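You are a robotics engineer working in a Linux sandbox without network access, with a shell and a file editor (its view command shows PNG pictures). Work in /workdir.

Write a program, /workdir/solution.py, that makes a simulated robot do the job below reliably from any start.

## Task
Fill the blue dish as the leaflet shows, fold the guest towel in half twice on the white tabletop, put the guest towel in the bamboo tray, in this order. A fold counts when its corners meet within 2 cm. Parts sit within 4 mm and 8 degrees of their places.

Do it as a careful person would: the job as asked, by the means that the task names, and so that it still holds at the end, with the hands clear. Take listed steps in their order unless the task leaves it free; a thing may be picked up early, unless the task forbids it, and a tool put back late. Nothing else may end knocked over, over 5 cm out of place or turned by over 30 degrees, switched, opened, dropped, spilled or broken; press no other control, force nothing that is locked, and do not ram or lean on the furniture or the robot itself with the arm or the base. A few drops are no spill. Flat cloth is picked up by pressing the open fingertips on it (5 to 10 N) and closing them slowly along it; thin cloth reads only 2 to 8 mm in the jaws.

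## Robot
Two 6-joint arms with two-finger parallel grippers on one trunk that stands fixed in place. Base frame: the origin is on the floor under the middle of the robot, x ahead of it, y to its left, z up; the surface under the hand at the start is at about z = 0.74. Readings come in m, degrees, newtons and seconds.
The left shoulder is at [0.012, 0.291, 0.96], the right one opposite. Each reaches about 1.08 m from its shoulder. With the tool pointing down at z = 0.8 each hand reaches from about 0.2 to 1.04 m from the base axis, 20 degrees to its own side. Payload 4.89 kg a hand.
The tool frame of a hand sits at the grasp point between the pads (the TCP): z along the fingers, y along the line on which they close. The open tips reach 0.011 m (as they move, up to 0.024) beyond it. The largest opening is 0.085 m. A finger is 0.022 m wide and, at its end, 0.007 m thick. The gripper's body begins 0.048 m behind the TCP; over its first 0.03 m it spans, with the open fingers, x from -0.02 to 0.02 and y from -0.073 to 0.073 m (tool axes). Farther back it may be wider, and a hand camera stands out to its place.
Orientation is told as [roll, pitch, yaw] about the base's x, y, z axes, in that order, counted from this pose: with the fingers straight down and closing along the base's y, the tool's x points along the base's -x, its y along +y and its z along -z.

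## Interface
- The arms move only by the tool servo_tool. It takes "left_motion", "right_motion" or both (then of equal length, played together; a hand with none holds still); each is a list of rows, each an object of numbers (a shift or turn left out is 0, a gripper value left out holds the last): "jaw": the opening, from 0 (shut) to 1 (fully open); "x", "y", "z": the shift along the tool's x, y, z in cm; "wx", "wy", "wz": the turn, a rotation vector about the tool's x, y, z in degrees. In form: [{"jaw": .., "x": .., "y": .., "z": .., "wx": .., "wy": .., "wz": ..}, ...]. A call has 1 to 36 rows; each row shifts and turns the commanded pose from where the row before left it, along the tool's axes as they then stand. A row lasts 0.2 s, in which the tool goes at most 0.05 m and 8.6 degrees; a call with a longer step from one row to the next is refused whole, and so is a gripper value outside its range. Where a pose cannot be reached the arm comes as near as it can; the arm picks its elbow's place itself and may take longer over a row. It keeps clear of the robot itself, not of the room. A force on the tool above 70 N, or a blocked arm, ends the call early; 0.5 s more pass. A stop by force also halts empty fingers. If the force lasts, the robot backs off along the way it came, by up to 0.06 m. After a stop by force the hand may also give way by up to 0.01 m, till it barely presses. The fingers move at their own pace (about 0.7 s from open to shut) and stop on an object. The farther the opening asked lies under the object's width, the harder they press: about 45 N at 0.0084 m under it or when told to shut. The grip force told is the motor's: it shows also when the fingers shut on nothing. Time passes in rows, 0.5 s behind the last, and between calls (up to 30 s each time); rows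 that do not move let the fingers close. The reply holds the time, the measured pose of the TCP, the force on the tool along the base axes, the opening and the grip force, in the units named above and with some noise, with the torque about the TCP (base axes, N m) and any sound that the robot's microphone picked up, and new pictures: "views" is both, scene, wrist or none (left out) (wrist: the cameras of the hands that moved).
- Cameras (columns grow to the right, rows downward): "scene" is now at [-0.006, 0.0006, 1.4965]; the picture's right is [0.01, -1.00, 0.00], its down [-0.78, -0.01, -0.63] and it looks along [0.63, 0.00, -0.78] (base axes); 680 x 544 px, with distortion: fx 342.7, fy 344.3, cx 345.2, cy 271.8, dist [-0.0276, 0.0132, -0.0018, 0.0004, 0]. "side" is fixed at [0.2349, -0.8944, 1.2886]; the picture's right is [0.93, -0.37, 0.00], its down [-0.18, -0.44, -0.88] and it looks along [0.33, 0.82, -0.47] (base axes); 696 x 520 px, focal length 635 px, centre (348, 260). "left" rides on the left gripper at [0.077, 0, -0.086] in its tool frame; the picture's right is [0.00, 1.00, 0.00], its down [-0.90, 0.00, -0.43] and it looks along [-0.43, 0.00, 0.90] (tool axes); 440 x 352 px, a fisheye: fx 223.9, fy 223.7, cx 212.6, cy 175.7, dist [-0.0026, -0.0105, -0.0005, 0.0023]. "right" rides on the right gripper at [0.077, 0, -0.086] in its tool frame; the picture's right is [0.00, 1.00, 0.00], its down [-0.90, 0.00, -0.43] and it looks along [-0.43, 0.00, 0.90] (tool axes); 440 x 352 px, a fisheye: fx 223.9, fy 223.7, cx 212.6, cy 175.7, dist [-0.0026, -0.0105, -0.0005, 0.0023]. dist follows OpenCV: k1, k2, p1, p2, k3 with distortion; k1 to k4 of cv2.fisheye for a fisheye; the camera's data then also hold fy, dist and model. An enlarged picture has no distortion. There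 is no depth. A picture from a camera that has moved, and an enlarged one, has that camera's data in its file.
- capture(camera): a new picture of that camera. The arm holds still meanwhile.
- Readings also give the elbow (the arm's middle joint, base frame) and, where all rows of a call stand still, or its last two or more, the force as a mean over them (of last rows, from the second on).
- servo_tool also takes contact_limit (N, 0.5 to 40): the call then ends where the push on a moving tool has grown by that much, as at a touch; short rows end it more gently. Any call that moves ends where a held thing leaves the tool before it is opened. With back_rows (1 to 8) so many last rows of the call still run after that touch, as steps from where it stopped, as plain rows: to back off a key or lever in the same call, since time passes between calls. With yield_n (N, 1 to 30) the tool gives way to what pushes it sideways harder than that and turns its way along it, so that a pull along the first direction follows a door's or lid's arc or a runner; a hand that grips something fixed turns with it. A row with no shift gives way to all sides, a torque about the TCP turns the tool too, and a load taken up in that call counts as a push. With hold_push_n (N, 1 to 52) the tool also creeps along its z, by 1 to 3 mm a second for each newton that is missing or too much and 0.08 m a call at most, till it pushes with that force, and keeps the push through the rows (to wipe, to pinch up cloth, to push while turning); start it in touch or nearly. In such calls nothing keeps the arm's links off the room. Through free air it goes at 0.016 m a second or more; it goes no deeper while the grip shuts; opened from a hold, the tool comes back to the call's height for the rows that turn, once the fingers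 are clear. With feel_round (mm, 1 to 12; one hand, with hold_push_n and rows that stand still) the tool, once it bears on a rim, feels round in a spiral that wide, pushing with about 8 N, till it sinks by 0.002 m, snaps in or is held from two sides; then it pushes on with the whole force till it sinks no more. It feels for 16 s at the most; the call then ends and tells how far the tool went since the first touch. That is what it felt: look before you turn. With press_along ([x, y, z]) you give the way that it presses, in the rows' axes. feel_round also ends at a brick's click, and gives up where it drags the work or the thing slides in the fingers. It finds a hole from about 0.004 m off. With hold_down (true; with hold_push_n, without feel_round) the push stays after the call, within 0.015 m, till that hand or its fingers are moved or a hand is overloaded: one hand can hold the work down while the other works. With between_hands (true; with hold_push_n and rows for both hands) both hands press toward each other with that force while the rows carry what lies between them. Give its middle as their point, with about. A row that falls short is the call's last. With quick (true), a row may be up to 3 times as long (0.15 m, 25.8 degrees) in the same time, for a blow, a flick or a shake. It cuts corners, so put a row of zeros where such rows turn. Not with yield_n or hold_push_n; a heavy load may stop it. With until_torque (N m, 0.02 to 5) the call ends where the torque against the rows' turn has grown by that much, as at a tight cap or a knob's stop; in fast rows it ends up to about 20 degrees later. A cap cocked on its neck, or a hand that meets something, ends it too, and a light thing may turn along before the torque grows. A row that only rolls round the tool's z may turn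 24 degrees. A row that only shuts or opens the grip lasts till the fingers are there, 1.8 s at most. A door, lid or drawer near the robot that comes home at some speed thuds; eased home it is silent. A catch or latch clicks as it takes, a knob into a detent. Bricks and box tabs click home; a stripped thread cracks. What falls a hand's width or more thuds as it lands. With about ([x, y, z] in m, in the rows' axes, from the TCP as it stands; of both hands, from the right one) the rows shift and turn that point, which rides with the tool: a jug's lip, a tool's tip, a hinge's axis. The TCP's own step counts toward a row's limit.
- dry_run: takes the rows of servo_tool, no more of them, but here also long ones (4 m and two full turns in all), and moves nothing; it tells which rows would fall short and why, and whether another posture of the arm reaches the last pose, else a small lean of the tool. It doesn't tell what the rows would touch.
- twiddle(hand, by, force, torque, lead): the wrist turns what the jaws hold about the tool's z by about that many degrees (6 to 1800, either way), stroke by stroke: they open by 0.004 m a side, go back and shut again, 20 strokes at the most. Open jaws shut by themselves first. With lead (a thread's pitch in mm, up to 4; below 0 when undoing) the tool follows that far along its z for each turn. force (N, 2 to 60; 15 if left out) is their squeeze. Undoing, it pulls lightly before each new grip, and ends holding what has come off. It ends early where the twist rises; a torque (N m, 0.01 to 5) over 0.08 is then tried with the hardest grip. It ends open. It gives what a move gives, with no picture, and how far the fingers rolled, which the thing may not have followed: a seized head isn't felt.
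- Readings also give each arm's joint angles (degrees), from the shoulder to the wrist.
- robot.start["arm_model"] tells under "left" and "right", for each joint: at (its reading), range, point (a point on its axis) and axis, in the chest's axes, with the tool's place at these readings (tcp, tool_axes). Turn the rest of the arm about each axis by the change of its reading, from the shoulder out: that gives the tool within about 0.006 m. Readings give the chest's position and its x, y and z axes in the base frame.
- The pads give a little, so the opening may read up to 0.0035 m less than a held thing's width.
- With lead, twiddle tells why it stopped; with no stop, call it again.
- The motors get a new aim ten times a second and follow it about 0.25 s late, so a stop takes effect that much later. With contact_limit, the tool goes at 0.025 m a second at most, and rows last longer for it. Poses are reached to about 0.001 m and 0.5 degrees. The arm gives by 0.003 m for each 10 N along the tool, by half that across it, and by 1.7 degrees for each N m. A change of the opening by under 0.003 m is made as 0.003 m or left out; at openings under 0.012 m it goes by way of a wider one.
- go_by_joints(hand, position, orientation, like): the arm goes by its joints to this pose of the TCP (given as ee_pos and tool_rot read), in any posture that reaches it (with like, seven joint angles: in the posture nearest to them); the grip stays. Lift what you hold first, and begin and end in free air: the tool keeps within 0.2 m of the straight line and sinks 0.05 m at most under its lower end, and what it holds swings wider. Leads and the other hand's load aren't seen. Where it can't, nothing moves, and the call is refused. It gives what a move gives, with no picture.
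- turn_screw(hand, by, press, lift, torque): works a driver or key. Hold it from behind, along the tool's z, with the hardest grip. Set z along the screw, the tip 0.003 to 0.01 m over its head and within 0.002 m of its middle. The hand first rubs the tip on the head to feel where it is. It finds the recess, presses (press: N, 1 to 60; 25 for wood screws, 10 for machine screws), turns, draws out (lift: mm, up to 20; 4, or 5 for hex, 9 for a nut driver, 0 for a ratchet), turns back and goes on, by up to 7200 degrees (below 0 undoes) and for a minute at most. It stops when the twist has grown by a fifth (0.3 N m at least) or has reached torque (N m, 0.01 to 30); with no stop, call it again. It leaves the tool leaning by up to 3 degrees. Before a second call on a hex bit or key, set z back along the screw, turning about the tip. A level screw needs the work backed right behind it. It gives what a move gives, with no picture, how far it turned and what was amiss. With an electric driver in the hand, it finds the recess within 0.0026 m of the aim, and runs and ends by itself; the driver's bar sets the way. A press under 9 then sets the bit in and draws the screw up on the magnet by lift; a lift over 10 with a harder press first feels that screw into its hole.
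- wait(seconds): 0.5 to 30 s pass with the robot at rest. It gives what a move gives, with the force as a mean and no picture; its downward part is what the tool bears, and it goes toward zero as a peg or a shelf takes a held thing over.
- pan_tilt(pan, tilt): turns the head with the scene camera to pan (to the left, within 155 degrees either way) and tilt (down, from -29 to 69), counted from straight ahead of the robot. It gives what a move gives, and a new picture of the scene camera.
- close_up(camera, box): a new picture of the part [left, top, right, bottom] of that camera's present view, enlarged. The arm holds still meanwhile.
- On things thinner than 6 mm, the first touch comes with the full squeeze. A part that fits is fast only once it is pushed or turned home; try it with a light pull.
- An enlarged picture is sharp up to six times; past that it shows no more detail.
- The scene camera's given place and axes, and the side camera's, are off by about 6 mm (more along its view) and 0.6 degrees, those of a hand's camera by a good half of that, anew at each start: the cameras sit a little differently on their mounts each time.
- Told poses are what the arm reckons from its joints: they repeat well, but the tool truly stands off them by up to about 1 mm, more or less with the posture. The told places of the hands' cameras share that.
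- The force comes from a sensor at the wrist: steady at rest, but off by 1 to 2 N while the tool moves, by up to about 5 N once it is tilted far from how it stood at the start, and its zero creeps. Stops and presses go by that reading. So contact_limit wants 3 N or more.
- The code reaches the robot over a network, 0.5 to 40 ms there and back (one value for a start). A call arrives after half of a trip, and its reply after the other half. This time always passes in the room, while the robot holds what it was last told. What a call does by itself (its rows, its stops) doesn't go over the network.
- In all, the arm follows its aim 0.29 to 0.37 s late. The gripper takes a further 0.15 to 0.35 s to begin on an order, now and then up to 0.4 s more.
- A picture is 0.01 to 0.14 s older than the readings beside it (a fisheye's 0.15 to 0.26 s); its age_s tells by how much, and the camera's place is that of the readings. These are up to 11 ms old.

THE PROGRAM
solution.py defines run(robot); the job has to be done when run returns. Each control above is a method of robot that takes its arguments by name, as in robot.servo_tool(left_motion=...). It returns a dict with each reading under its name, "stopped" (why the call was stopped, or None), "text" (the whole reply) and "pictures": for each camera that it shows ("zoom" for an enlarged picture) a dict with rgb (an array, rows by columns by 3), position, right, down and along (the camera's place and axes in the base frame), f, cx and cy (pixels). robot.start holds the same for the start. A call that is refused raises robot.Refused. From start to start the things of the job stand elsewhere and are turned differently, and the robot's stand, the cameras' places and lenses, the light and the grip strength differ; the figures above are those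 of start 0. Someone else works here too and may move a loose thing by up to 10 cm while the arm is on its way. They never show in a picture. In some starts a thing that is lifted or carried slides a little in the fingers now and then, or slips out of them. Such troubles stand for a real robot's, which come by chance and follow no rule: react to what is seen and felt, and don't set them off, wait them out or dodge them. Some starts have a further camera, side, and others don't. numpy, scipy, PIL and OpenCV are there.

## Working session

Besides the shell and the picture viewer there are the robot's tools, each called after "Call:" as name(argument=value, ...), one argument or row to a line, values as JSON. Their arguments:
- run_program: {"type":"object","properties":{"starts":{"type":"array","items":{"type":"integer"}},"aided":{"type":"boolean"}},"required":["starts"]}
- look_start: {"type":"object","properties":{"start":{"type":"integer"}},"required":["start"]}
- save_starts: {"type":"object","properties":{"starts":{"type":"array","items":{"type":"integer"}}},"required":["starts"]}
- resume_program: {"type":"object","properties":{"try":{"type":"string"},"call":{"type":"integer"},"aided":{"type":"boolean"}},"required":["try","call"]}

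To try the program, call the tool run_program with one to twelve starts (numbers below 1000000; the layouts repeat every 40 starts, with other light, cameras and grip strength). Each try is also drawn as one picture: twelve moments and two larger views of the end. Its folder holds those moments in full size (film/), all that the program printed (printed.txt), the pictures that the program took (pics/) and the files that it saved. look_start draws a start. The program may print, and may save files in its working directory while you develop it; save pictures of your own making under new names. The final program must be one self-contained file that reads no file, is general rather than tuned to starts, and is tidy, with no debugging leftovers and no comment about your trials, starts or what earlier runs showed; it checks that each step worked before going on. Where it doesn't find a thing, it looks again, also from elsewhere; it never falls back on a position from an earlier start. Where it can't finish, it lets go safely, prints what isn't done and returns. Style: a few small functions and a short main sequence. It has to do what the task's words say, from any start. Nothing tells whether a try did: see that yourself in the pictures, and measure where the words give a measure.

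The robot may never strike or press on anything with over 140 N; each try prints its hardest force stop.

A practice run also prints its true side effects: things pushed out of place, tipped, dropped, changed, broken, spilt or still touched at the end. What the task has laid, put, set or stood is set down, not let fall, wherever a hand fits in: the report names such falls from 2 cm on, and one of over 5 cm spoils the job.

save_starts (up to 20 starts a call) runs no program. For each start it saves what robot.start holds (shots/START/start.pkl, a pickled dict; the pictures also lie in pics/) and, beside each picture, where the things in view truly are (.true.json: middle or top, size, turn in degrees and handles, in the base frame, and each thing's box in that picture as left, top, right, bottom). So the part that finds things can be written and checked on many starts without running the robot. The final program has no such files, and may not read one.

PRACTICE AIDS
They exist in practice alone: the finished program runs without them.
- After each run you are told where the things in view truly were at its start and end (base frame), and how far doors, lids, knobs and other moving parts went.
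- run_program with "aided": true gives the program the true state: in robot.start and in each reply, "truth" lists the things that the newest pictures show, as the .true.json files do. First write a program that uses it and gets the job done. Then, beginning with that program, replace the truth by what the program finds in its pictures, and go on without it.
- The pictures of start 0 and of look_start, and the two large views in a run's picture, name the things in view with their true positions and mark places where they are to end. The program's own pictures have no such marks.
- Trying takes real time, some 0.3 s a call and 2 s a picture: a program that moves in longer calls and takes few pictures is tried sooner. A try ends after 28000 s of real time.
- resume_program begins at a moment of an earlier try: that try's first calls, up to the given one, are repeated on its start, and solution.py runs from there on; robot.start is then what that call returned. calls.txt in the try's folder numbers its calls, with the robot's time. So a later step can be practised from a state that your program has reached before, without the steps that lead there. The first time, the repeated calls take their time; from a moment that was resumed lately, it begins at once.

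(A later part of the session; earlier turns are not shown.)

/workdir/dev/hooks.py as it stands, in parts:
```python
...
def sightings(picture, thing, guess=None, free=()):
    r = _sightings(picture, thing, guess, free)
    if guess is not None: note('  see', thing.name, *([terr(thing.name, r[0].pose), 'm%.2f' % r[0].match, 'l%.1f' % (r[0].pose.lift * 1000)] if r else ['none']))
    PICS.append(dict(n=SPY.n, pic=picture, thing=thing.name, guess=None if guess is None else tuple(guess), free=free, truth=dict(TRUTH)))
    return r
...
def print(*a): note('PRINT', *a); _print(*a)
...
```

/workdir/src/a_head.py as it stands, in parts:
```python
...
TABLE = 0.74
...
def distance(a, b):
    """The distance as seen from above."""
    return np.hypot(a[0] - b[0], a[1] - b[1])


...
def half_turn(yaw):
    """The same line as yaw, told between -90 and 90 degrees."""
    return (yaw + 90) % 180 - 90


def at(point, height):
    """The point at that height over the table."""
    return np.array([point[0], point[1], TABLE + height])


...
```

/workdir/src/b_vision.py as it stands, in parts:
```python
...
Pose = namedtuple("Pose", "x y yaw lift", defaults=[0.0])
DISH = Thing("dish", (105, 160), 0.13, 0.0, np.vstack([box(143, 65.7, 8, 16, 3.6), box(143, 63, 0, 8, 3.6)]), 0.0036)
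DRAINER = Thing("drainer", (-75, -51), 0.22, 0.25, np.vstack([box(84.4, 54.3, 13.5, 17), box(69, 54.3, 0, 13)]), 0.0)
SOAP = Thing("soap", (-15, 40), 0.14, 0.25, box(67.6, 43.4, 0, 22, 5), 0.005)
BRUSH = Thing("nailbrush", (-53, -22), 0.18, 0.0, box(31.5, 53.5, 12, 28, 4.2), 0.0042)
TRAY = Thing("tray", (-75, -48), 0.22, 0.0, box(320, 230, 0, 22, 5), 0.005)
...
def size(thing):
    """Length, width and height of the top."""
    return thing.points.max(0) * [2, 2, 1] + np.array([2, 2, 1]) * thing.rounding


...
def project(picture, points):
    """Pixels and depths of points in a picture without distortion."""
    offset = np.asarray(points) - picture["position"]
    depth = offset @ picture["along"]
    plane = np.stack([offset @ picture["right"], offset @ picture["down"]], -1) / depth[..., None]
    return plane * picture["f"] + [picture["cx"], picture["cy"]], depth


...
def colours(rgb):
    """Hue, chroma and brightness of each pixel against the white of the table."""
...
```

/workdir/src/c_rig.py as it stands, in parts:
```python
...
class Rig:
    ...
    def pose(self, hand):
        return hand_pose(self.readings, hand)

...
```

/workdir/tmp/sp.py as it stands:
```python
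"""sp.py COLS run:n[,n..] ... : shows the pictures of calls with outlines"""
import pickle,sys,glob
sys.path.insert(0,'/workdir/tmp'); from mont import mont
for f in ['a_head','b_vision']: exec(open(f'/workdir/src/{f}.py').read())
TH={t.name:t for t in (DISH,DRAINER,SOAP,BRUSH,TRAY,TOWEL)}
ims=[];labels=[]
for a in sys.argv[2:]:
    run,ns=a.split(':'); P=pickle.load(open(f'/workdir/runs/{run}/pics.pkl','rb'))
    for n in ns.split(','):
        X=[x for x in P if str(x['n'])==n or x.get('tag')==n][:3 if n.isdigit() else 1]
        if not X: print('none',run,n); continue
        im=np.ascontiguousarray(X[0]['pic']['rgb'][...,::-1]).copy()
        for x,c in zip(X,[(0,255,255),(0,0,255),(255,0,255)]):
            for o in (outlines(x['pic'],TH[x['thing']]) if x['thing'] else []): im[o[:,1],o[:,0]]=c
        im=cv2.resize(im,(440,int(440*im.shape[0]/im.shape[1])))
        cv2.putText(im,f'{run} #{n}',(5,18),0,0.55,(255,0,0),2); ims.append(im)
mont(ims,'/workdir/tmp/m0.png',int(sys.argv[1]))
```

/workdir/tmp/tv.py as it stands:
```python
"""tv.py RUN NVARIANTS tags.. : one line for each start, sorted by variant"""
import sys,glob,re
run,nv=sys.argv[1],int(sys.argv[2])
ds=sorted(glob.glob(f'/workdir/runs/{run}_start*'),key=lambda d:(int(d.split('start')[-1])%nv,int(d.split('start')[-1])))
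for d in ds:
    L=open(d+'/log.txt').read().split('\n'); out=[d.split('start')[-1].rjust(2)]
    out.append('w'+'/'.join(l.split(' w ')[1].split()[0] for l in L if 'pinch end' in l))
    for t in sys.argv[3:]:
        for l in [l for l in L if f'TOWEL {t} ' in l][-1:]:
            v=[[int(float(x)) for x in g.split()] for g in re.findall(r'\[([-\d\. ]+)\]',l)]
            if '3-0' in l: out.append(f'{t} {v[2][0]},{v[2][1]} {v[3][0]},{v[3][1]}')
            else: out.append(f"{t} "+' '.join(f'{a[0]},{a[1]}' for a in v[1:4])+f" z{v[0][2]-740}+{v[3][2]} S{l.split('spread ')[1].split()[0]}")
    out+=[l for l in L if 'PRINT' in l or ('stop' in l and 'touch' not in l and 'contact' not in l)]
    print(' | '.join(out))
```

View /workdir/tmp/m0.png

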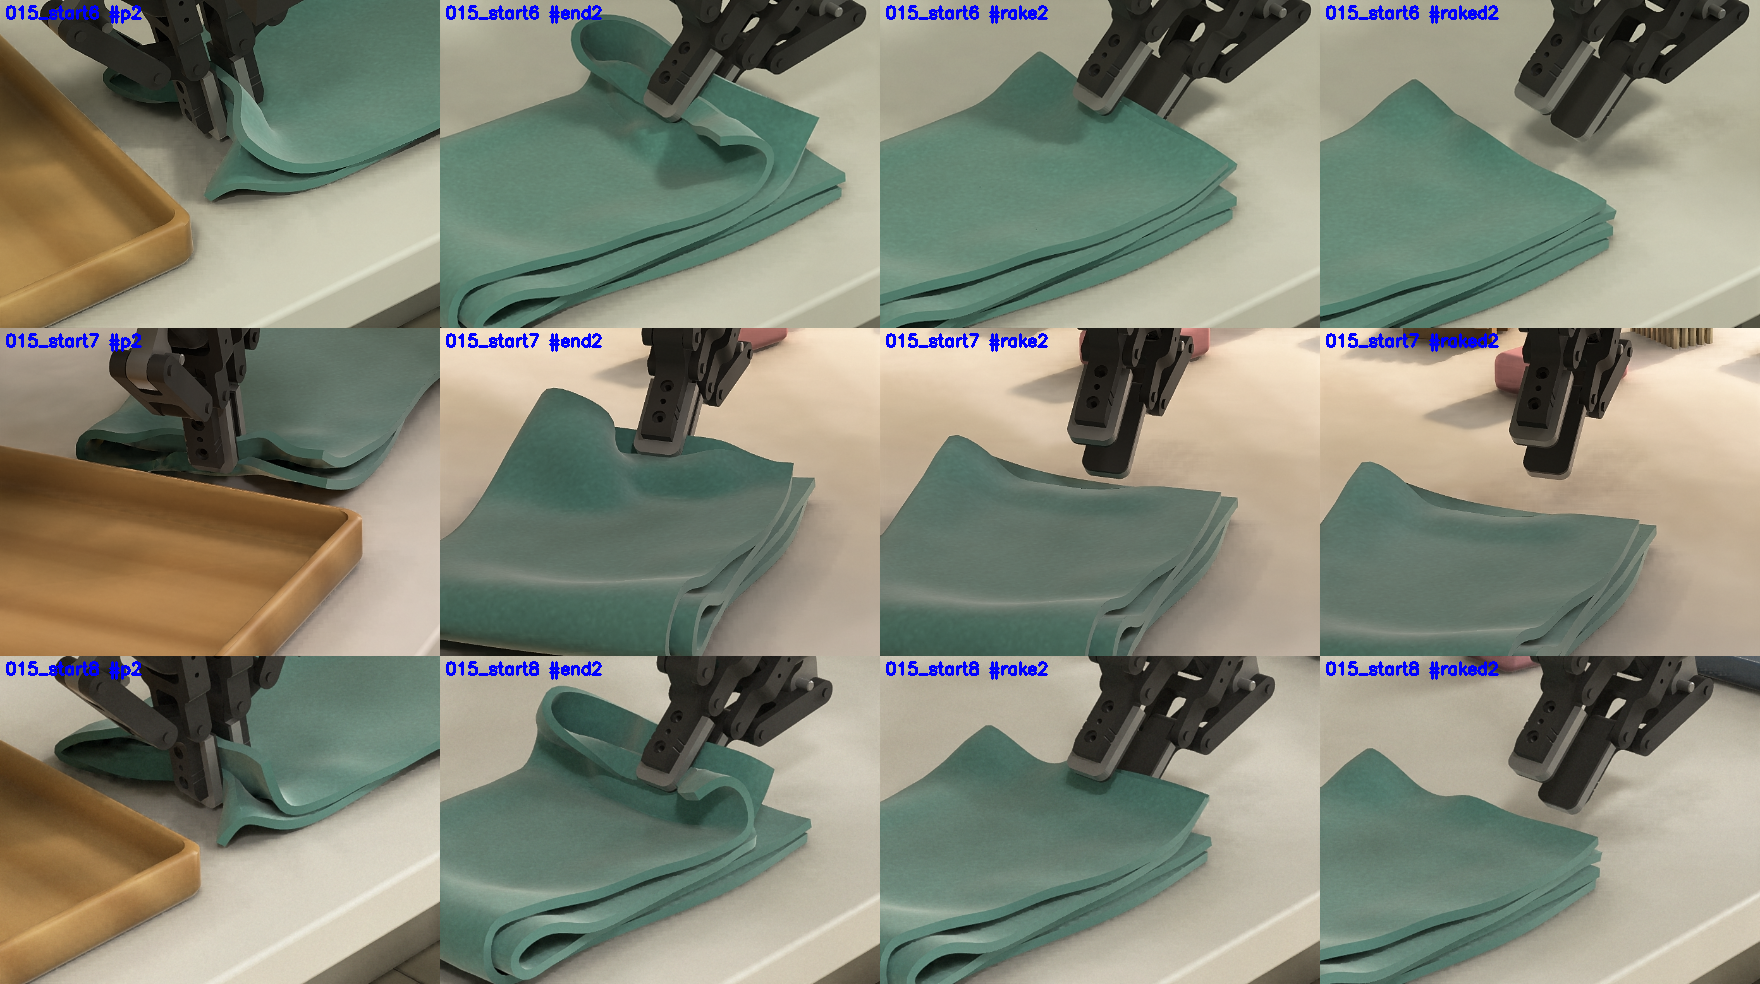

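Call:
run_program(
  starts=[8,9,10,11,12,13,14,15,16,17,18,19],
  aided=true,
)

```text
start 8: the program ran to its end; ended at 176 s after 125 calls; force stops 0; side effects: none; picture: runs/016_start8/film.png
truly, at the start (base frame, m): guest dish middle [0.605, -0.273, 0.748], turned 179.0 degrees; slatted drainer middle [0.706, -0.457, 0.748], turned 132.0 degrees; guest soap middle [0.745, -0.205, 0.751], turned -100.0 degrees; guest nailbrush middle [0.842, -0.24, 0.754], turned -65.0 degrees; guest towel middle [0.745, 0.05, 0.743], its own corners [[0.571, 0.244, 0.743], [0.636, -0.172, 0.743], [0.91, -0.14, 0.743], [0.845, 0.276, 0.743]], 100% lying open; white tabletop top [0.82, 0.05, 0.74], turned -90.0 degrees; bamboo tray top [0.68, 0.435, 0.745], turned -90.0 degrees; bamboo tray middle [0.68, 0.435, 0.751], turned -90.0 degrees
truly, at the end (base frame, m): guest dish middle [0.607, -0.273, 0.748], turned 179.0 degrees; slatted drainer middle [0.631, -0.274, 0.753], turned 179.0 degrees; guest soap middle [0.633, -0.275, 0.773], turned 179.0 degrees; guest nailbrush middle [0.562, -0.273, 0.763], turned 0.0 degrees; guest towel middle [0.745, 0.05, 0.743], its own corners [[0.571, 0.244, 0.743], [0.636, -0.172, 0.743], [0.91, -0.14, 0.743], [0.845, 0.276, 0.743]], 100% lying open; white tabletop top [0.82, 0.05, 0.74], turned -90.0 degrees; bamboo tray top [0.68, 0.435, 0.745], turned -90.0 degrees
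Stopped: the nailbrush cannot be made out. Not done: fill the dish, fold the towel twice, put the towel in the tray.

start 9: the program ran to its end; ended at 369 s after 212 calls; force stops 0; side effects: none; picture: runs/016_start9/film.png
truly, at the start (base frame, m): guest dish middle [0.768, -0.255, 0.748], turned 26.0 degrees; slatted drainer middle [0.802, -0.456, 0.748], turned -32.0 degrees; guest soap middle [0.91, -0.379, 0.751], turned 59.0 degrees; guest nailbrush middle [0.567, -0.32, 0.754], turned -26.0 degrees; guest towel middle [0.771, 0.079, 0.743], its own corners [[0.597, 0.273, 0.743], [0.662, -0.143, 0.743], [0.937, -0.111, 0.743], [0.871, 0.305, 0.743]], 100% lying open; white tabletop top [0.87, 0.05, 0.74], turned -90.0 degrees; bamboo tray top [0.73, 0.435, 0.745], turned -90.0 degrees
truly, at the end (base frame, m): guest dish middle [0.768, -0.255, 0.748], turned 26.0 degrees; slatted drainer middle [0.746, -0.266, 0.753], turned 26.0 degrees; guest soap middle [0.748, -0.265, 0.773], turned 26.0 degrees; guest nailbrush middle [0.811, -0.235, 0.759], turned 26.0 degrees; guest towel middle [0.729, 0.433, 0.757], its own corners [[0.67, 0.33, 0.77], [0.67, 0.333, 0.748], [0.67, 0.331, 0.754], [0.675, 0.326, 0.765]], 27% lying open; white tabletop top [0.87, 0.05, 0.74], turned -90.0 degrees; bamboo tray top [0.73, 0.435, 0.745], turned -90.0 degrees

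start 10: the program ran to its end; ended at 195 s after 136 calls; force stops 1, the hardest at 70 N; side effects: none; picture: runs/016_start10/film.png
truly, at the start (base frame, m): guest dish middle [0.683, -0.456, 0.748], turned -101.0 degrees; slatted drainer middle [0.582, -0.324, 0.748], turned -174.0 degrees; guest soap middle [0.859, -0.349, 0.751], turned 15.0 degrees; guest nailbrush middle [0.847, -0.443, 0.754], turned -87.0 degrees; guest towel middle [0.716, -0.043, 0.743], its own corners [[0.549, 0.156, 0.743], [0.601, -0.261, 0.743], [0.877, -0.238, 0.743], [0.824, 0.18, 0.743]], 100% lying open; white tabletop top [0.87, -0.05, 0.74], turned -90.0 degrees; bamboo tray top [0.73, 0.335, 0.745], turned -90.0 degrees
truly, at the end (base frame, m): guest dish middle [0.689, -0.452, 0.748], turned -100.0 degrees; slatted drainer middle [0.693, -0.43, 0.753], turned -99.0 degrees; guest soap middle [0.694, -0.43, 0.773], turned 80.0 degrees; guest nailbrush middle [0.683, -0.493, 0.764], turned 80.0 degrees; guest towel middle [0.716, -0.043, 0.743], its own corners [[0.549, 0.156, 0.743], [0.601, -0.261, 0.743], [0.877, -0.238, 0.743], [0.824, 0.18, 0.743]], 100% lying open; white tabletop top [0.87, -0.05, 0.74], turned -90.0 degrees; bamboo tray top [0.73, 0.335, 0.745], turned -90.0 degrees
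Trying again: the fingers do not get down beside the drainer
Trying again: stopped in row 11 (right hand): the held thing left the tool; the commanded pose is now the measured one
Trying again: stopped in row 5 (right hand): the held thing left the tool; the commanded pose is now the measured one
Trying again: stopped in row 3 (right hand): the force on the tool passed its limit at 70 N (the readings are from after the stop); the commanded pose is now the measured one
Stopped: the nailbrush cannot be made out. Not done: fill the dish, fold the towel twice, put the towel in the tray.

start 11: the program ran to its end; ended at 348 s after 204 calls; force stops 0; side effects: none; picture: runs/016_start11/film.png
truly, at the start (base frame, m): guest dish middle [0.591, -0.276, 0.748], turned -2.0 degrees; slatted drainer middle [0.843, -0.292, 0.748], turned 118.0 degrees; guest soap middle [0.734, -0.311, 0.751], turned -68.0 degrees; guest nailbrush middle [0.669, -0.395, 0.754], turned 77.0 degrees; guest towel middle [0.673, 0.022, 0.743], its own corners [[0.499, 0.216, 0.743], [0.564, -0.2, 0.743], [0.839, -0.168, 0.743], [0.773, 0.248, 0.743]], 100% lying open; white tabletop top [0.82, 0.0, 0.74], turned -90.0 degrees; bamboo tray top [0.68, 0.385, 0.745], turned -90.0 degrees; bamboo tray middle [0.68, 0.385, 0.751], turned -90.0 degrees
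truly, at the end (base frame, m): guest dish middle [0.591, -0.276, 0.748], turned -2.0 degrees; slatted drainer middle [0.567, -0.276, 0.753], turned 179.0 degrees; guest soap middle [0.568, -0.276, 0.773], turned -2.0 degrees; guest nailbrush middle [0.639, -0.278, 0.759], turned -2.0 degrees; guest towel middle [0.679, 0.384, 0.757], its own corners [[0.613, 0.283, 0.769], [0.623, 0.284, 0.748], [0.62, 0.284, 0.754], [0.62, 0.278, 0.764]], 28% lying open; white tabletop top [0.82, 0.0, 0.74], turned -90.0 degrees; bamboo tray top [0.68, 0.385, 0.745], turned -90.0 degrees

start 12: the program ran to its end; ended at 350 s after 206 calls; force stops 0; side effects: none; picture: runs/016_start12/film.png
truly, at the start (base frame, m): guest dish middle [0.701, -0.345, 0.748], turned -17.0 degrees; slatted drainer middle [0.502, -0.425, 0.748], turned 14.0 degrees; guest soap middle [0.663, -0.508, 0.751], turned -158.0 degrees; guest nailbrush middle [0.517, -0.338, 0.754], turned -36.0 degrees; guest towel middle [0.616, -0.02, 0.743], its own corners [[0.443, 0.174, 0.743], [0.506, -0.242, 0.743], [0.781, -0.21, 0.743], [0.717, 0.205, 0.743]], 100% lying open; white tabletop top [0.77, 0.0, 0.74], turned -90.0 degrees; bamboo tray top [0.63, 0.385, 0.745], turned -90.0 degrees
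truly, at the end (base frame, m): guest dish middle [0.701, -0.345, 0.748], turned -17.0 degrees; slatted drainer middle [0.68, -0.339, 0.753], turned -18.0 degrees; guest soap middle [0.679, -0.339, 0.773], turned 162.0 degrees; guest nailbrush middle [0.747, -0.359, 0.759], turned -18.0 degrees; guest towel middle [0.625, 0.391, 0.757], its own corners [[0.562, 0.293, 0.769], [0.564, 0.29, 0.748], [0.56, 0.289, 0.754], [0.567, 0.286, 0.759]], 26% lying open; white tabletop top [0.77, 0.0, 0.74], turned -90.0 degrees; bamboo tray top [0.63, 0.385, 0.745], turned -90.0 degrees

start 13: the program ran to its end; ended at 187 s after 130 calls; force stops 0; side effects: none; picture: runs/016_start13/film.png
truly, at the start (base frame, m): guest dish middle [0.636, -0.3, 0.748], turned -95.0 degrees; slatted drainer middle [0.735, -0.171, 0.748], turned 65.0 degrees; guest soap middle [0.88, -0.298, 0.751], turned -53.0 degrees; guest nailbrush middle [0.743, -0.269, 0.754], turned 45.0 degrees; guest towel middle [0.739, 0.126, 0.743], its own corners [[0.567, 0.322, 0.743], [0.628, -0.095, 0.743], [0.903, -0.066, 0.743], [0.841, 0.351, 0.743]], 100% lying open; white tabletop top [0.87, 0.1, 0.74], turned -90.0 degrees; bamboo tray top [0.73, 0.485, 0.745], turned -90.0 degrees
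truly, at the end (base frame, m): guest dish middle [0.638, -0.295, 0.748], turned -95.0 degrees; slatted drainer middle [0.64, -0.272, 0.753], turned 85.0 degrees; guest soap middle [0.639, -0.274, 0.773], turned 85.0 degrees; guest nailbrush middle [0.635, -0.339, 0.764], turned 85.0 degrees; guest towel middle [0.739, 0.126, 0.743], its own corners [[0.567, 0.322, 0.743], [0.628, -0.095, 0.743], [0.903, -0.066, 0.743], [0.841, 0.351, 0.743]], 100% lying open; white tabletop top [0.87, 0.1, 0.74], turned -90.0 degrees; bamboo tray top [0.73, 0.485, 0.745], turned -90.0 degrees
Stopped: the nailbrush cannot be made out. Not done: fill the dish, fold the towel twice, put the towel in the tray.

start 14: the program ran to its end; ended at 248 s after 156 calls; force stops 0; side effects: none; picture: runs/016_start14/film.png
truly, at the start (base frame, m): guest dish middle [0.56, -0.2, 0.748], turned 136.0 degrees; slatted drainer middle [0.761, -0.373, 0.748], turned 45.0 degrees; guest soap middle [0.71, -0.241, 0.751], turned -133.0 degrees; guest nailbrush middle [0.827, -0.266, 0.754], turned 76.0 degrees; guest towel middle [0.72, 0.102, 0.743], its own corners [[0.56, 0.307, 0.743], [0.597, -0.112, 0.743], [0.873, -0.099, 0.743], [0.836, 0.32, 0.743]], 100% lying open; white tabletop top [0.82, 0.1, 0.74], turned -90.0 degrees; bamboo tray top [0.68, 0.485, 0.745], turned -90.0 degrees
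truly, at the end (base frame, m): guest dish middle [0.56, -0.2, 0.748], turned 136.0 degrees; slatted drainer middle [0.577, -0.217, 0.753], turned -44.0 degrees; guest soap middle [0.578, -0.218, 0.773], turned 135.0 degrees; guest nailbrush middle [0.526, -0.167, 0.759], turned -44.0 degrees; guest towel middle [0.72, 0.102, 0.743], its own corners [[0.56, 0.307, 0.743], [0.597, -0.112, 0.743], [0.873, -0.099, 0.743], [0.836, 0.32, 0.743]], 100% lying open; white tabletop top [0.82, 0.1, 0.74], turned -90.0 degrees; bamboo tray top [0.68, 0.485, 0.745], turned -90.0 degrees
Trying again: the drainer is not in the fingers
Trying again: stopped in row 7 (right hand): the held thing left the tool; the commanded pose is now the measured one
Stopped: the nailbrush cannot be made out. Not done: fill the dish, fold the towel twice, put the towel in the tray.

start 15: the program ran to its end; ended at 209 s after 156 calls; force stops 1, the hardest at 77 N; side effects: none; picture: runs/016_start15/film.png
truly, at the start (base frame, m): guest dish middle [0.646, -0.45, 0.748], turned -179.0 degrees; slatted drainer middle [0.766, -0.224, 0.748], turned -4.0 degrees; guest soap middle [0.881, -0.267, 0.751], turned 133.0 degrees; guest nailbrush middle [0.731, -0.356, 0.754], turned 159.0 degrees; guest towel middle [0.771, 0.071, 0.743], its own corners [[0.588, 0.257, 0.743], [0.672, -0.156, 0.743], [0.945, -0.111, 0.743], [0.861, 0.301, 0.743]], 100% lying open; white tabletop top [0.87, 0.05, 0.74], turned -90.0 degrees; bamboo tray top [0.73, 0.435, 0.745], turned -90.0 degrees; bamboo tray middle [0.73, 0.435, 0.751], turned -90.0 degrees
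truly, at the end (base frame, m): guest dish middle [0.654, -0.451, 0.748], turned -179.0 degrees; slatted drainer middle [0.678, -0.451, 0.753], turned 2.0 degrees; guest soap middle [0.675, -0.451, 0.773], turned -180.0 degrees; guest nailbrush middle [0.604, -0.453, 0.761], turned -179.0 degrees; guest towel middle [0.771, 0.071, 0.743], its own corners [[0.588, 0.257, 0.743], [0.672, -0.156, 0.743], [0.945, -0.111, 0.743], [0.861, 0.301, 0.743]], 100% lying open; white tabletop top [0.87, 0.05, 0.74], turned -90.0 degrees; bamboo tray top [0.73, 0.435, 0.745], turned -90.0 degrees
Trying again: the soap is not in the fingers
Trying again: stopped in row 5 (right hand): the force on the tool passed its limit at 77 N (the readings are from after the stop); the commanded pose is now the measured one
Stopped: the nailbrush cannot be made out. Not done: fill the dish, fold the towel twice, put the towel in the tray.

start 16: the program ran to its end; ended at 385 s after 218 calls; force stops 0; side effects: none; picture: runs/016_start16/film.png
truly, at the start (base frame, m): guest dish middle [0.642, -0.332, 0.748], turned -51.0 degrees; slatted drainer middle [0.789, -0.394, 0.748], turned 176.0 degrees; guest soap middle [0.772, -0.268, 0.751], turned -9.0 degrees; guest nailbrush middle [0.767, -0.531, 0.754], turned -136.0 degrees; guest towel middle [0.725, 0.019, 0.743], its own corners [[0.576, 0.232, 0.743], [0.592, -0.188, 0.743], [0.868, -0.189, 0.743], [0.852, 0.232, 0.743]], 100% lying open; white tabletop top [0.82, 0.0, 0.74], turned -90.0 degrees; bamboo tray top [0.68, 0.385, 0.745], turned -90.0 degrees; bamboo tray middle [0.68, 0.385, 0.751], turned -90.0 degrees
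truly, at the end (base frame, m): guest dish middle [0.642, -0.332, 0.748], turned -51.0 degrees; slatted drainer middle [0.627, -0.314, 0.753], turned 129.0 degrees; guest soap middle [0.627, -0.315, 0.773], turned -51.0 degrees; guest nailbrush middle [0.673, -0.369, 0.759], turned 130.0 degrees; guest towel middle [0.673, 0.381, 0.758], its own corners [[0.606, 0.288, 0.769], [0.608, 0.28, 0.748], [0.606, 0.28, 0.754], [0.614, 0.278, 0.764]], 26% lying open; white tabletop top [0.82, 0.0, 0.74], turned -90.0 degrees; bamboo tray top [0.68, 0.385, 0.745], turned -90.0 degrees
Trying again: stopped in row 5 (right hand): the held thing left the tool; the commanded pose is now the measured one

start 17: the program ran to its end; ended at 210 s after 147 calls; force stops 0; side effects: none; picture: runs/016_start17/film.png
truly, at the start (base frame, m): guest dish middle [0.599, -0.381, 0.748], turned -113.0 degrees; slatted drainer middle [0.72, -0.582, 0.748], turned -141.0 degrees; guest soap middle [0.803, -0.395, 0.751], turned -117.0 degrees; guest nailbrush middle [0.695, -0.358, 0.754], turned -7.0 degrees; guest towel middle [0.7, -0.026, 0.743], its own corners [[0.525, 0.167, 0.743], [0.592, -0.248, 0.743], [0.867, -0.215, 0.743], [0.799, 0.2, 0.743]], 100% lying open; white tabletop top [0.82, -0.05, 0.74], turned -90.0 degrees; bamboo tray top [0.68, 0.335, 0.745], turned -90.0 degrees
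truly, at the end (base frame, m): guest dish middle [0.604, -0.376, 0.748], turned -113.0 degrees; slatted drainer middle [0.614, -0.354, 0.753], turned -113.0 degrees; guest soap middle [0.613, -0.354, 0.773], turned -113.0 degrees; guest nailbrush middle [0.588, -0.415, 0.764], turned 67.0 degrees; guest towel middle [0.7, -0.026, 0.743], its own corners [[0.525, 0.167, 0.743], [0.592, -0.248, 0.743], [0.867, -0.215, 0.743], [0.799, 0.2, 0.743]], 100% lying open; white tabletop top [0.82, -0.05, 0.74], turned -90.0 degrees; bamboo tray top [0.68, 0.335, 0.745], turned -90.0 degrees
Trying again: the nailbrush is not in the fingers
Stopped: the nailbrush cannot be made out. Not done: fill the dish, fold the towel twice, put the towel in the tray.

start 18: the program ran to its end; ended at 361 s after 208 calls; force stops 0; side effects: none; picture: runs/016_start18/film.png
truly, at the start (base frame, m): guest dish middle [0.7, -0.393, 0.748], turned 67.0 degrees; slatted drainer middle [0.909, -0.248, 0.748], turned -4.0 degrees; guest soap middle [0.807, -0.438, 0.751], turned -107.0 degrees; guest nailbrush middle [0.807, -0.344, 0.754], turned -66.0 degrees; guest towel middle [0.739, -0.001, 0.743], its own corners [[0.572, 0.198, 0.743], [0.625, -0.22, 0.743], [0.9, -0.196, 0.743], [0.847, 0.222, 0.743]], 100% lying open; white tabletop top [0.87, 0.0, 0.74], turned -90.0 degrees; bamboo tray top [0.73, 0.385, 0.745], turned -90.0 degrees; bamboo tray middle [0.73, 0.385, 0.751], turned -90.0 degrees
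truly, at the end (base frame, m): guest dish middle [0.7, -0.393, 0.748], turned 67.0 degrees; slatted drainer middle [0.691, -0.414, 0.753], turned 67.0 degrees; guest soap middle [0.69, -0.416, 0.773], turned -113.0 degrees; guest nailbrush middle [0.718, -0.349, 0.759], turned 67.0 degrees; guest towel middle [0.724, 0.38, 0.758], its own corners [[0.651, 0.291, 0.769], [0.661, 0.279, 0.751], [0.659, 0.28, 0.757], [0.657, 0.281, 0.762]], 26% lying open; white tabletop top [0.87, 0.0, 0.74], turned -90.0 degrees; bamboo tray top [0.73, 0.385, 0.745], turned -90.0 degrees

start 19: the program ran to its end; ended at 353 s after 202 calls; force stops 0; side effects: none; picture: runs/016_start19/film.png
truly, at the start (base frame, m): guest dish middle [0.5, -0.29, 0.748], turned -86.0 degrees; slatted drainer middle [0.64, -0.217, 0.748], turned -99.0 degrees; guest soap middle [0.562, -0.429, 0.751], turned 141.0 degrees; guest nailbrush middle [0.702, -0.311, 0.754], turned -29.0 degrees; guest towel middle [0.631, 0.061, 0.743], its own corners [[0.489, 0.279, 0.743], [0.491, -0.142, 0.743], [0.767, -0.152, 0.743], [0.765, 0.269, 0.743]], 100% lying open; white tabletop top [0.72, 0.05, 0.74], turned -90.0 degrees; bamboo tray top [0.58, 0.435, 0.745], turned -90.0 degrees; bamboo tray middle [0.58, 0.435, 0.751], turned -90.0 degrees
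truly, at the end (base frame, m): guest dish middle [0.5, -0.29, 0.748], turned -86.0 degrees; slatted drainer middle [0.499, -0.268, 0.753], turned 95.0 degrees; guest soap middle [0.498, -0.267, 0.773], turned 94.0 degrees; guest nailbrush middle [0.504, -0.338, 0.759], turned -86.0 degrees; guest towel middle [0.577, 0.445, 0.758], its own corners [[0.512, 0.349, 0.768], [0.515, 0.345, 0.748], [0.513, 0.343, 0.754], [0.517, 0.343, 0.759]], 27% lying open; white tabletop top [0.72, 0.05, 0.74], turned -90.0 degrees; bamboo tray top [0.58, 0.435, 0.745], turned -90.0 degrees; bamboo tray middle [0.58, 0.435, 0.751], turned -90.0 degrees
```

```bash
cd /workdir; for s in 8 13 14; do echo == $s; awk '/see nailbrush/{f=1} f' runs/016_start$s/log.txt | cut -c1-130 | head -22; done; python3 tmp/tv.py 016 1 fold1 fold2 tray | grep fold1 | cut -c1-150
```

```text
== 8
#75 t109   see nailbrush err(1.1 -0.1 -0.2 l0.0) m0.91 l0.0
#77 t110   see nailbrush err(1.6 0.0 -0.2 l0.0) m0.96 l0.0
#77 t110 pick begin
#81 t117   felt 14.4 of 15.4, tips 17.7 [-0.1, 0.1, 0.6]
#83 t121 pick end R [ 0.844 -0.24   0.823] w 85.3 53.9
#83 t121 set_down begin
#85 t124   see nailbrush err(-14.2 0.5 88.6 l26.4) m0.38 l74.4
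#85 t124   see dish err(2.9 -0.7 -0.1 l0.0) m0.55 l0.0
#88 t129   felt -0.2 of 17.0, tips 17.4 [0.1, 0.2, 0.9]
#90 t131   see nailbrush err(-4.5 3.7 -3.9 l12.9) m0.54 l66.9
#90 t131   see dish err(3.0 -0.8 -0.4 l0.0) m0.55 l0.0
#93 t136   felt -0.8 of 17.0, tips 18.1 [0.2, -0.1, -0.1]
#95 t137   see nailbrush err(-4.3 3.5 -3.3 l11.6) m0.53 l66.6
#95 t137   see dish err(2.6 -0.7 -0.1 l0.0) m0.55 l0.0
#98 t142   felt -0.9 of 17.0, tips 18.2 [-0.1, 0.0, 0.1]
#101 t147 set_down end R [ 0.567 -0.273  0.818] w 85.3 85.3
#103 t148   see dish err(1.0 -0.5 -0.3 l0.0) m0.54 l0.0
#105 t150   see nailbrush err(-14.5 -1.2 82.6 l77.4) m0.42 l81.4
#107 t153   see nailbrush err(4.6 -32.2 82.7 l71.0) m0.57 l75.0
#109 t154   see nailbrush err(49.1 -26.6 71.8 l29.4) m0.59 l33.4
#114 t162   see nailbrush err(-8.0 1.1 85.2 l68.8) m0.40 l72.8
#116 t166   see nailbrush err(8.8 -32.0 84.8 l72.0) m0.54 l76.0
== 13
#75 t111   see nailbrush err(0.1 -0.4 0.2 l0.0) m0.98 l0.0
#77 t112   see nailbrush err(-0.1 -0.5 -0.1 l0.0) m0.98 l0.0
#77 t112 pick begin
#81 t119   felt 14.0 of 14.6, tips 17.5 [-0.1, -0.2, 0.3]
#83 t123 pick end R [ 0.743 -0.27   0.823] w 85.1 54.1
#83 t123 set_down begin
#85 t125   see nailbrush err(-1.7 -13.3 -86.7 l37.5) m0.40 l85.5
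#85 t125   see dish err(1.1 1.2 -0.3 l0.0) m0.55 l0.0
#88 t131   felt -0.4 of 17.0, tips 16.5 [0.1, 0.6, 0.9]
#90 t132   see nailbrush err(2.2 -5.6 2.2 l12.0) m0.57 l62.0
#90 t132   see dish err(1.2 1.1 -0.3 l0.0) m0.55 l0.0
#92 t134   see nailbrush err(0.3 -4.1 -0.1 l8.8) m0.66 l59.8
#92 t134   see dish err(0.4 1.1 -0.0 l0.0) m0.55 l0.0
#95 t140   felt 5.9 of 17.0, tips 17.2 [0.1, 0.3, 0.0]
#97 t141   see nailbrush err(-0.5 -3.3 -1.3 l8.5) m0.65 l59.5
#97 t141   see dish err(0.5 1.5 0.1 l0.0) m0.55 l0.0
#100 t147   felt 6.7 of 17.0, tips 17.1 [0.4, 0.3, 0.0]
#103 t152 set_down end R [ 0.635 -0.336  0.817] w 85.1 84.8
#105 t154   see dish err(0.8 -0.0 -0.3 l0.0) m0.54 l0.0
#107 t155   see nailbrush none
#112 t163   see nailbrush err(-0.2 -7.8 1.8 l19.0) m0.64 l23.0
#114 t164   see nailbrush err(-0.2 -21.5 88.9 l71.2) m0.35 l75.2
== 14
#107 t165   see nailbrush err(0.1 -1.1 0.4 l0.0) m0.98 l0.0
#109 t166   see nailbrush err(0.3 -1.1 0.5 l0.0) m0.99 l0.0
#109 t166 pick begin
#113 t173   felt 15.2 of 15.4, tips 17.1 [0.1, 0.2, 0.4]
#115 t178 pick end R [ 0.827 -0.268  0.823] w 85.1 54.0
#115 t178 set_down begin
#117 t182   see nailbrush err(-0.3 0.5 -0.4 l2.8) m0.94 l47.8
#117 t182   see dish err(0.8 -1.5 -0.1 l0.0) m0.55 l0.0
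#120 t188   stop stopped in row 13 (right hand): the force on the tool changed by as much as was asked; the
#120 t188   felt 12.9 of 17.0, tips 22.6 [0.5, -0.2, 1.1]
#123 t193 set_down end R [ 0.525 -0.166  0.823] w 85.1 85.1
#125 t195   see dish err(-0.1 -0.4 0.0 l0.0) m0.97 l0.0
#127 t196   see nailbrush err(-11.9 13.3 -88.5 l81.8) m0.44 l86.8
#129 t200   see nailbrush err(0.2 -1.0 0.1 l-0.0) m0.97 l5.0
#131 t203   see nailbrush err(-11.3 12.8 -87.3 l81.5) m0.42 l86.5
#139 t219   see nailbrush err(-21.6 9.9 6.3 l69.7) m0.29 l74.7
#147 t234   see nailbrush err(-12.2 12.7 -88.5 l82.5) m0.43 l87.5
#149 t238   see nailbrush err(0.1 -1.0 0.0 l-0.0) m0.97 l5.0
#149 t238 PRINT Stopped: the nailbrush cannot be made out. Not done: fill the dish, fold the towel twice, put the towel in the tra
 9 | w4.3/8.2/9.4 | fold1 -12,0 -1,0 | fold2 -1,0 -6,6 1,3 z3+21 S8.5 | tray -2,0 -7,4 -3,0 z8+22 S8.6 | #88 t132   stop stopped in row 13 (right hand
11 | w3.9/6.2/9.4 | fold1 -7,2 2,-3 | fold2 2,-3 -3,-1 6,-7 z3+20 S10.8 | tray 0,-3 -6,-3 0,-10 z8+21 S10.0 | #82 t126   stop stopped in row 13 (right
12 | w4.0/7.9/11.2 | fold1 -10,1 -2,-4 | fold2 -1,-4 -4,5 3,1 z3+21 S9.5 | tray -1,-4 -4,3 3,-2 z8+21 S8.6 | #88 t130   stop stopped in row 13 (right 
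16 | w4.5/8.4/11.5 | fold1 -8,2 -3,0 | fold2 -3,0 -5,8 3,3 z3+21 S9.4 | tray 0,-2 -2,6 8,-2 z8+21 S12.8 | #53 t84   stop stopped in row 5 (right hand)
18 | w3.9/6.5/10.4 | fold1 -9,2 0,-2 | fold2 1,-3 -3,-2 5,-5 z3+20 S8.5 | tray 1,-2 2,-4 12,-10 z11+18 S15.6 | #61 t88   stop stopped in row 13 (right
19 | w4.6/8.4/13.3 | fold1 -9,1 -3,-1 | fold2 -2,-1 -2,5 5,2 z3+21 S7.6 | tray -2,-2 -2,2 4,-3 z8+20 S7.8 | #57 t97   stop stopped in row 13 (right ha
```

```bash
cd /workdir; rm tmp/m0.png; python3 tmp/sp.py 4 016_start8:85,90,105,114 016_start14:117,127,129 016_start13:85
```

```text
(no output)
```

View /workdir/tmp/m0.png

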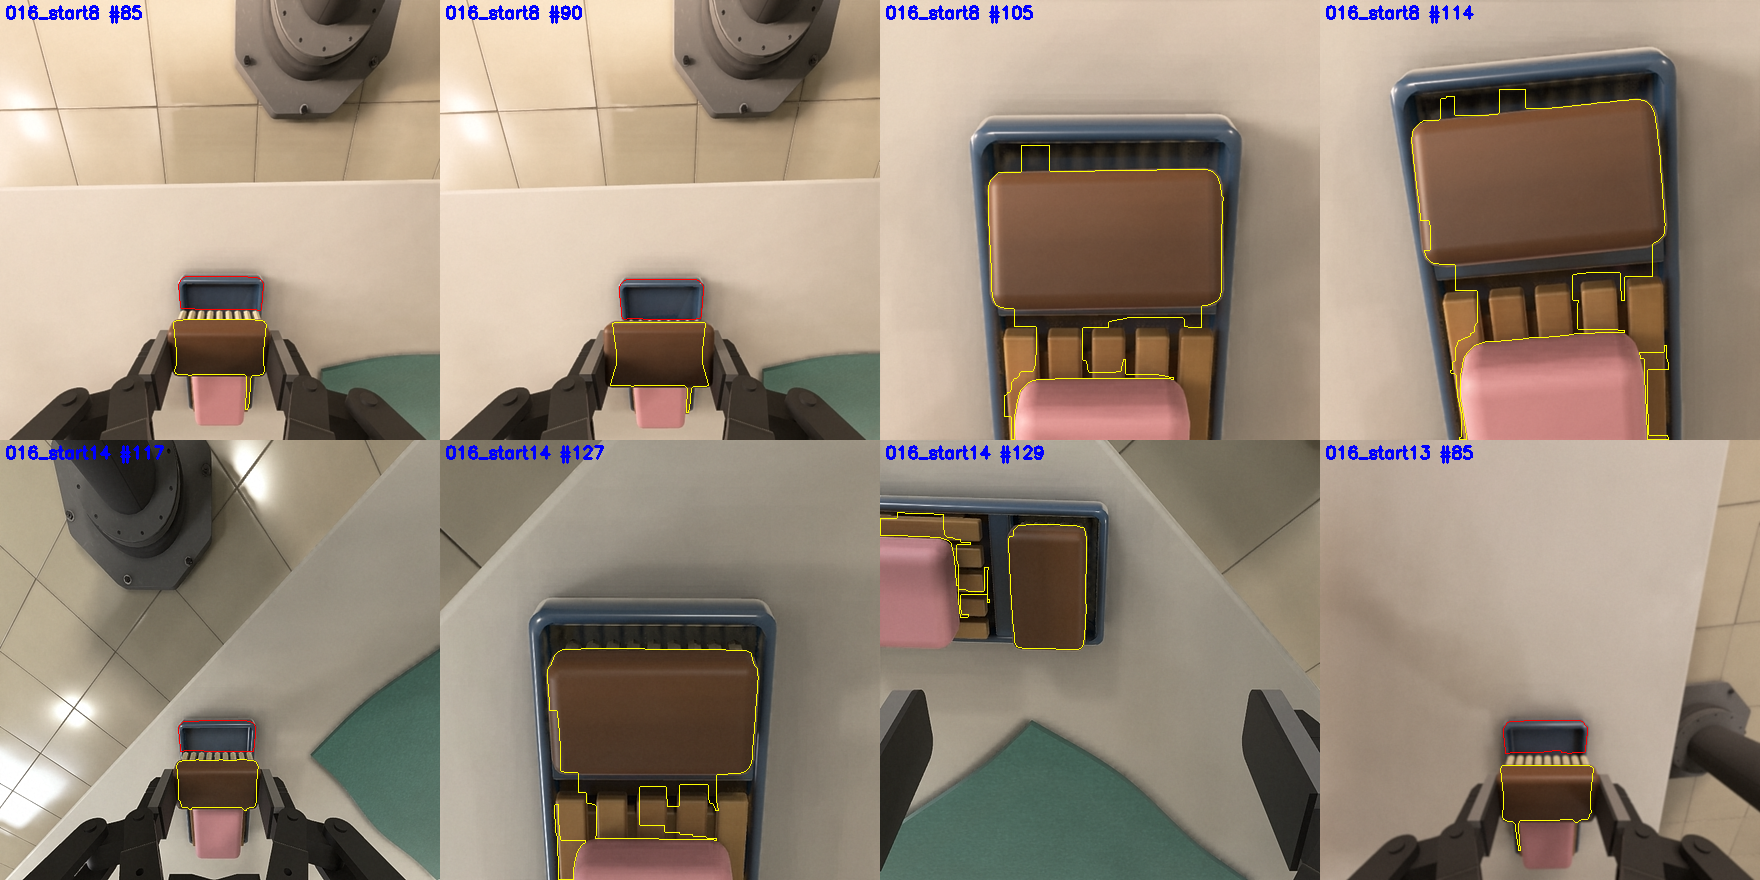

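```bash
cd /workdir; for s in 10 15; do echo == $s; grep -B5 -A1 -E 'passed its|not in the fingers|do not get' runs/016_start$s/log.txt | grep -v PRINT | cut -c1-110 | head -24; done; python3 - <<'E'
import pickle
for f in ['a_head','b_vision']: exec(open(f'/workdir/src/{f}.py').read())
np.set_printoptions(precision=2,suppress=True)
for run,n,pts in [('016_start8',105,[(230,240),(140,350),(230,350),(165,355),(230,320)]),('016_start14',127,[(215,270),(135,370),(215,370),(195,370),(215,345)]),('016_start8',85,[(220,350),(220,330),(248,390)])]:
    x=[x for x in pickle.load(open(f'runs/{run}/pics.pkl','rb')) if x['n']==n][0]; h,c,b=colours(x['pic']['rgb']); k=h.shape[1]/440
    print(run,n,h.shape,[(int(h[int(v*k),int(u*k)]),round(float(c[int(v*k),int(u*k)]),2),round(float(b[int(v*k),int(u*k)]),2)) for u,v in pts])
E
```

```text
== 10
#19 t26   see dish err(0.3 0.8 -0.4 l0.0) m0.99 l0.0
#21 t29   see drainer err(0.3 0.1 -0.0 l0.0) m0.99 l0.0
#23 t30   see drainer err(0.5 0.4 -0.1 l0.0) m0.99 l0.0
#23 t30 pick begin
#27 t37   felt 2.4 of 10.3, tips 18.2 [0.5, -0.6, 1.0]
#27 t37 pick FAILED the fingers do not get down beside the drainer
#32 t44   see dish err(-0.2 0.7 -0.3 l0.0) m0.99 l0.0
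--
#102 t148   felt 14.5 of 15.4, tips 17.9 [0.8, -0.8, 1.0]
#104 t152 pick end R [ 0.847 -0.441  0.823] w 85.2 54.0
#104 t152 set_down begin
#106 t158   see nailbrush err(-2.5 -13.5 -88.0 l29.3) m0.44 l76.3
#106 t158   see dish err(1.3 2.2 -0.2 l0.0) m0.54 l0.0
#108 t161   stop stopped in row 3 (right hand): the force on the tool passed its limit at 70 N (the reading
#108 t161 set_down FAILED stopped in row 3 (right hand): the force on the tool passed its limit at 70 N (the r
#109 t162   felt 0.0 of 1.0, tips 16.1 [-1.2, -0.5, 4.3]
== 15
#46 t64   see dish err(-1.1 -1.9 -0.0 l0.0) m0.95 l0.0
#48 t66   see soap err(-1.1 -2.4 0.6 l0.0) m0.98 l0.0
#50 t67   see soap err(-1.0 -2.0 0.5 l0.0) m0.98 l0.0
#50 t67 pick begin
#54 t74   felt 17.1 of 17.7, tips 7.5 [0.3, -0.1, 0.1]
#55 t76 pick FAILED the soap is not in the fingers
#60 t84   see dish err(-1.4 -1.7 0.2 l0.0) m0.76 l0.0
--
#102 t142   felt -0.1 of 17.0, tips 16.4 [0.7, -0.3, 1.3]
#104 t143   see nailbrush err(-15.1 -1.0 89.7 l30.5) m0.39 l81.5
#104 t143   see dish err(1.1 -1.3 -0.3 l0.0) m0.55 l0.0
#106 t144   see nailbrush err(-13.0 -2.5 83.5 l40.6) m0.40 l91.6
#106 t144   see dish err(1.0 -1.2 -0.2 l0.0) m0.55 l0.0
#108 t148   stop stopped in row 5 (right hand): the force on the tool passed its limit at 77 N (the reading
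#108 t148 set_down FAILED stopped in row 5 (right hand): the force on the tool passed its limit at 77 N (the r
#109 t149   felt -0.0 of 1.0, tips 16.6 [-2.9, 0.5, 7.1]
016_start8 105 (440, 440) [(-36, 0.29, 0.56), (-56, 0.47, 0.88), (-55, 0.48, 0.72), (-53, 0.64, 0.31), (-38, 0.22, 0.23)]
016_start14 127 (440, 440) [(-42, 0.37, 0.56), (-56, 0.42, 0.86), (-55, 0.47, 0.72), (-53, 0.44, 0.3), (-54, 0.32, 0.19)]
016_start8 85 (440, 440) [(-44, 0.43, 0.39), (-43, 0.46, 0.58), (-49, 0.39, 0.46)]
```

```bash
cd /workdir; cat > tmp/t6.py <<'E'
"""offline test of all recorded near sightings"""
import pickle,glob,sys,collections
from multiprocessing import Pool
for f in ['a_head','b_vision']: exec(open(f'/workdir/src/{f}.py').read())
TH={t.name:t for t in (DISH,DRAINER,SOAP,BRUSH,TRAY)}
NAMES = {'dish': 'guest dish', 'drainer': 'slatted drainer', 'soap': 'guest soap', 'nailbrush': 'guest nailbrush', 'tray': 'bamboo tray'}
SEAT={'drainer':.005,'soap':.022,'nailbrush':.005}
def one(d):
    out=[]
    for x in pickle.load(open(d+'/pics.pkl','rb')):
        if x['thing'] not in WANT or x['n']<20 or NAMES[x['thing']] not in x['truth']: continue
        t=x['truth'][NAMES[x['thing']]]; pic=x['pic']; pic.setdefault('fingers',[])
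        if 'foot_top_z' not in t: continue
        lift=t['foot_top_z'][0]-TABLE; th=TH[x['thing']]; c=t['centre']
        if x['guess'] is None: kind='survey'; r=[s for s in sightings(pic,th) if s.match>.55]; r=sorted(r,key=lambda s:distance(s.pose,c))
        else:
            g=Pose(*x['guess'])
            if distance(g,c)>.03 or abs(half_turn(g.yaw-t['yaw']))>40 and 0: continue
            held=lift>.03 and th is not DISH
            kind='held' if held else 'seated' if lift>.003 else 'table'
            if not held and g.lift>.03: g=g._replace(lift=SEAT.get(th.name,0))
            r=sightings(pic,th,g,[g.lift] if held else (0,SEAT[th.name]) if th.name in SEAT else ())
        h=colours(pic['rgb'])[0]; u,v=project(pic,at(c,lift+size(th)[2]))[0].astype(int)
        hue=float(h[v,u]) if 0<=u<h.shape[1] and 0<=v<h.shape[0] else np.nan
        e=(distance(r[0].pose,c)*1e3,abs(half_turn(r[0].pose.yaw-t['yaw'])),(r[0].pose.lift-lift)*1e3,r[0].match) if r else (99,99,99,0)
        out.append((th.name,kind,d[14:]+':%d'%x['n'],e,hue))
    return out
WANT=sys.argv[1].split(',')
if __name__=='__main__':
    ds=[d for r in sys.argv[2:] for d in glob.glob(f'/workdir/runs/{r}_start*')]
    R=collections.defaultdict(list)
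    for o in Pool().map(one,ds):
        for n,k,w,e,h in o: R[n,k].append((w,e,h))
    np.set_printoptions(precision=2,suppress=True)
    for key in sorted(R):
        E=np.array([e for _,e,_ in R[key]]); H=np.array([h for *_,h in R[key]])
        lim=(12,15,9) if key[1]=='survey' else (3,3,4.6)
        bad=[(w,np.round(e,1).tolist()) for w,e,_ in R[key] if (np.abs(e[:3])>lim).any() or e[3]<.5]
        print(key,len(E),'med',np.median(np.abs(E),0),'hue',np.nanpercentile(H,[0,5,50,95,100]).round(),'bad',len(bad),bad[:4] if key[1]!='survey' else [b[0] for b in bad[:5]])
E
nproc; time python3 tmp/t6.py nailbrush,soap,drainer 008 009 010 016
```

```text
2multiprocessing.pool.RemoteTraceback: 
"""
Traceback (most recent call last):
  File "/workdir/tmp/t6.py", line 10, in one
    for x in pickle.load(open(d+'/pics.pkl','rb')):
                         ~~~~^^^^^^^^^^^^^^^^^^^^
FileNotFoundError: [Errno 2] No such file or directory: '/workdir/runs/008_start12/pics.pkl'
"""

The above exception was the direct cause of the following exception:

Traceback (most recent call last):
  File "/workdir/tmp/t6.py", line 32, in <module>
    for o in Pool().map(one,ds):
             ~~~~~~~~~~^^^^^^^^
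FileNotFoundError: [Errno 2] No such file or directory: '/workdir/runs/008_start12/pics.pkl'

real	0m31.078s
user	0m58.024s
sys	0m0.834s
```

```bash
cd /workdir; export OMP_NUM_THREADS=1 OPENBLAS_NUM_THREADS=1; time python3 tmp/t6.py nailbrush,soap,drainer 009 010 016 | cut -c1-330; df -h /workdir | tail -1
```

```text
('drainer', 'held') 24 med [1.17 0.5  0.83 0.97] hue [-63. -63. -61. -59. -57.] bad 0 []
('drainer', 'seated') 31 med [1.28 0.35 0.   0.94] hue [-64. -63. -61. -60. -59.] bad 1 [('016_start10:50', [1.2, 1.6, 9.3, 0.7])]
('drainer', 'table') 58 med [0.95 0.34 0.   0.98] hue [-64. -64. -61. -60. -58.] bad 0 []
('nailbrush', 'held') 58 med [1.17 0.7  1.   0.93] hue [-48. -47. -43. -36. -28.] bad 17 [('009_start5:96', [126.3, 85.8, 4.3, 0.7]), ('016_start8:85', [14.2, 88.6, 26.4, 0.4]), ('016_start8:90', [5.9, 3.9, 12.9, 0.5]), ('016_start8:95', [5.5, 3.3, 11.6, 0.5])]
('nailbrush', 'seated') 59 med [ 3.71  1.81 10.06  0.61] hue [-46. -46. -40. -35. -33.] bad 34 [('016_start8:105', [14.5, 82.6, 77.4, 0.4]), ('016_start8:107', [32.5, 82.7, 71.0, 0.6]), ('016_start8:114', [8.0, 85.2, 68.8, 0.4]), ('016_start8:116', [33.2, 84.8, 72.0, 0.5])]
('nailbrush', 'survey') 44 med [7.26 6.66 0.   0.89] hue [-65. -46. -40. -34.  92.] bad 20 ['009_start0:96', '009_start12:78', '010_start0:77', '010_start9:79', '016_start8:71']
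('nailbrush', 'table') 50 med [0.82 0.27 0.   0.98] hue [-45. -44. -42. -39. -36.] bad 0 []
('soap', 'held') 24 med [1.08 0.52 0.71 0.94] hue [ 0.  6. 12. 17. 23.] bad 6 [('009_start9:114', [2.6, 3.1, 5.6, 0.7]), ('009_start7:62', [2.2, 2.0, 15.7, 0.6]), ('009_start0:78', [3.8, 2.0, 10.4, 0.6]), ('009_start5:58', [4.8, 1.7, 11.7, 0.6])]
('soap', 'seated') 38 med [0.63 0.43 0.   0.98] hue [11. 11. 14. 16. 17.] bad 0 []
('soap', 'survey') 45 med [20.99  6.8   0.    0.79] hue [10. 17. 21. 24. 24.] bad 38 ['009_start9:54', '009_start9:142', '009_start9:145', '009_start0:62', '009_start0:89']
('soap', 'table') 52 med [0.95 0.18 0.   0.97] hue [10. 10. 15. 18. 20.] bad 0 []
/dev/vda        252G  4.2G   77G   6% /
real	0m32.965s
user	1m1.240s
sys	0m0.715s
```

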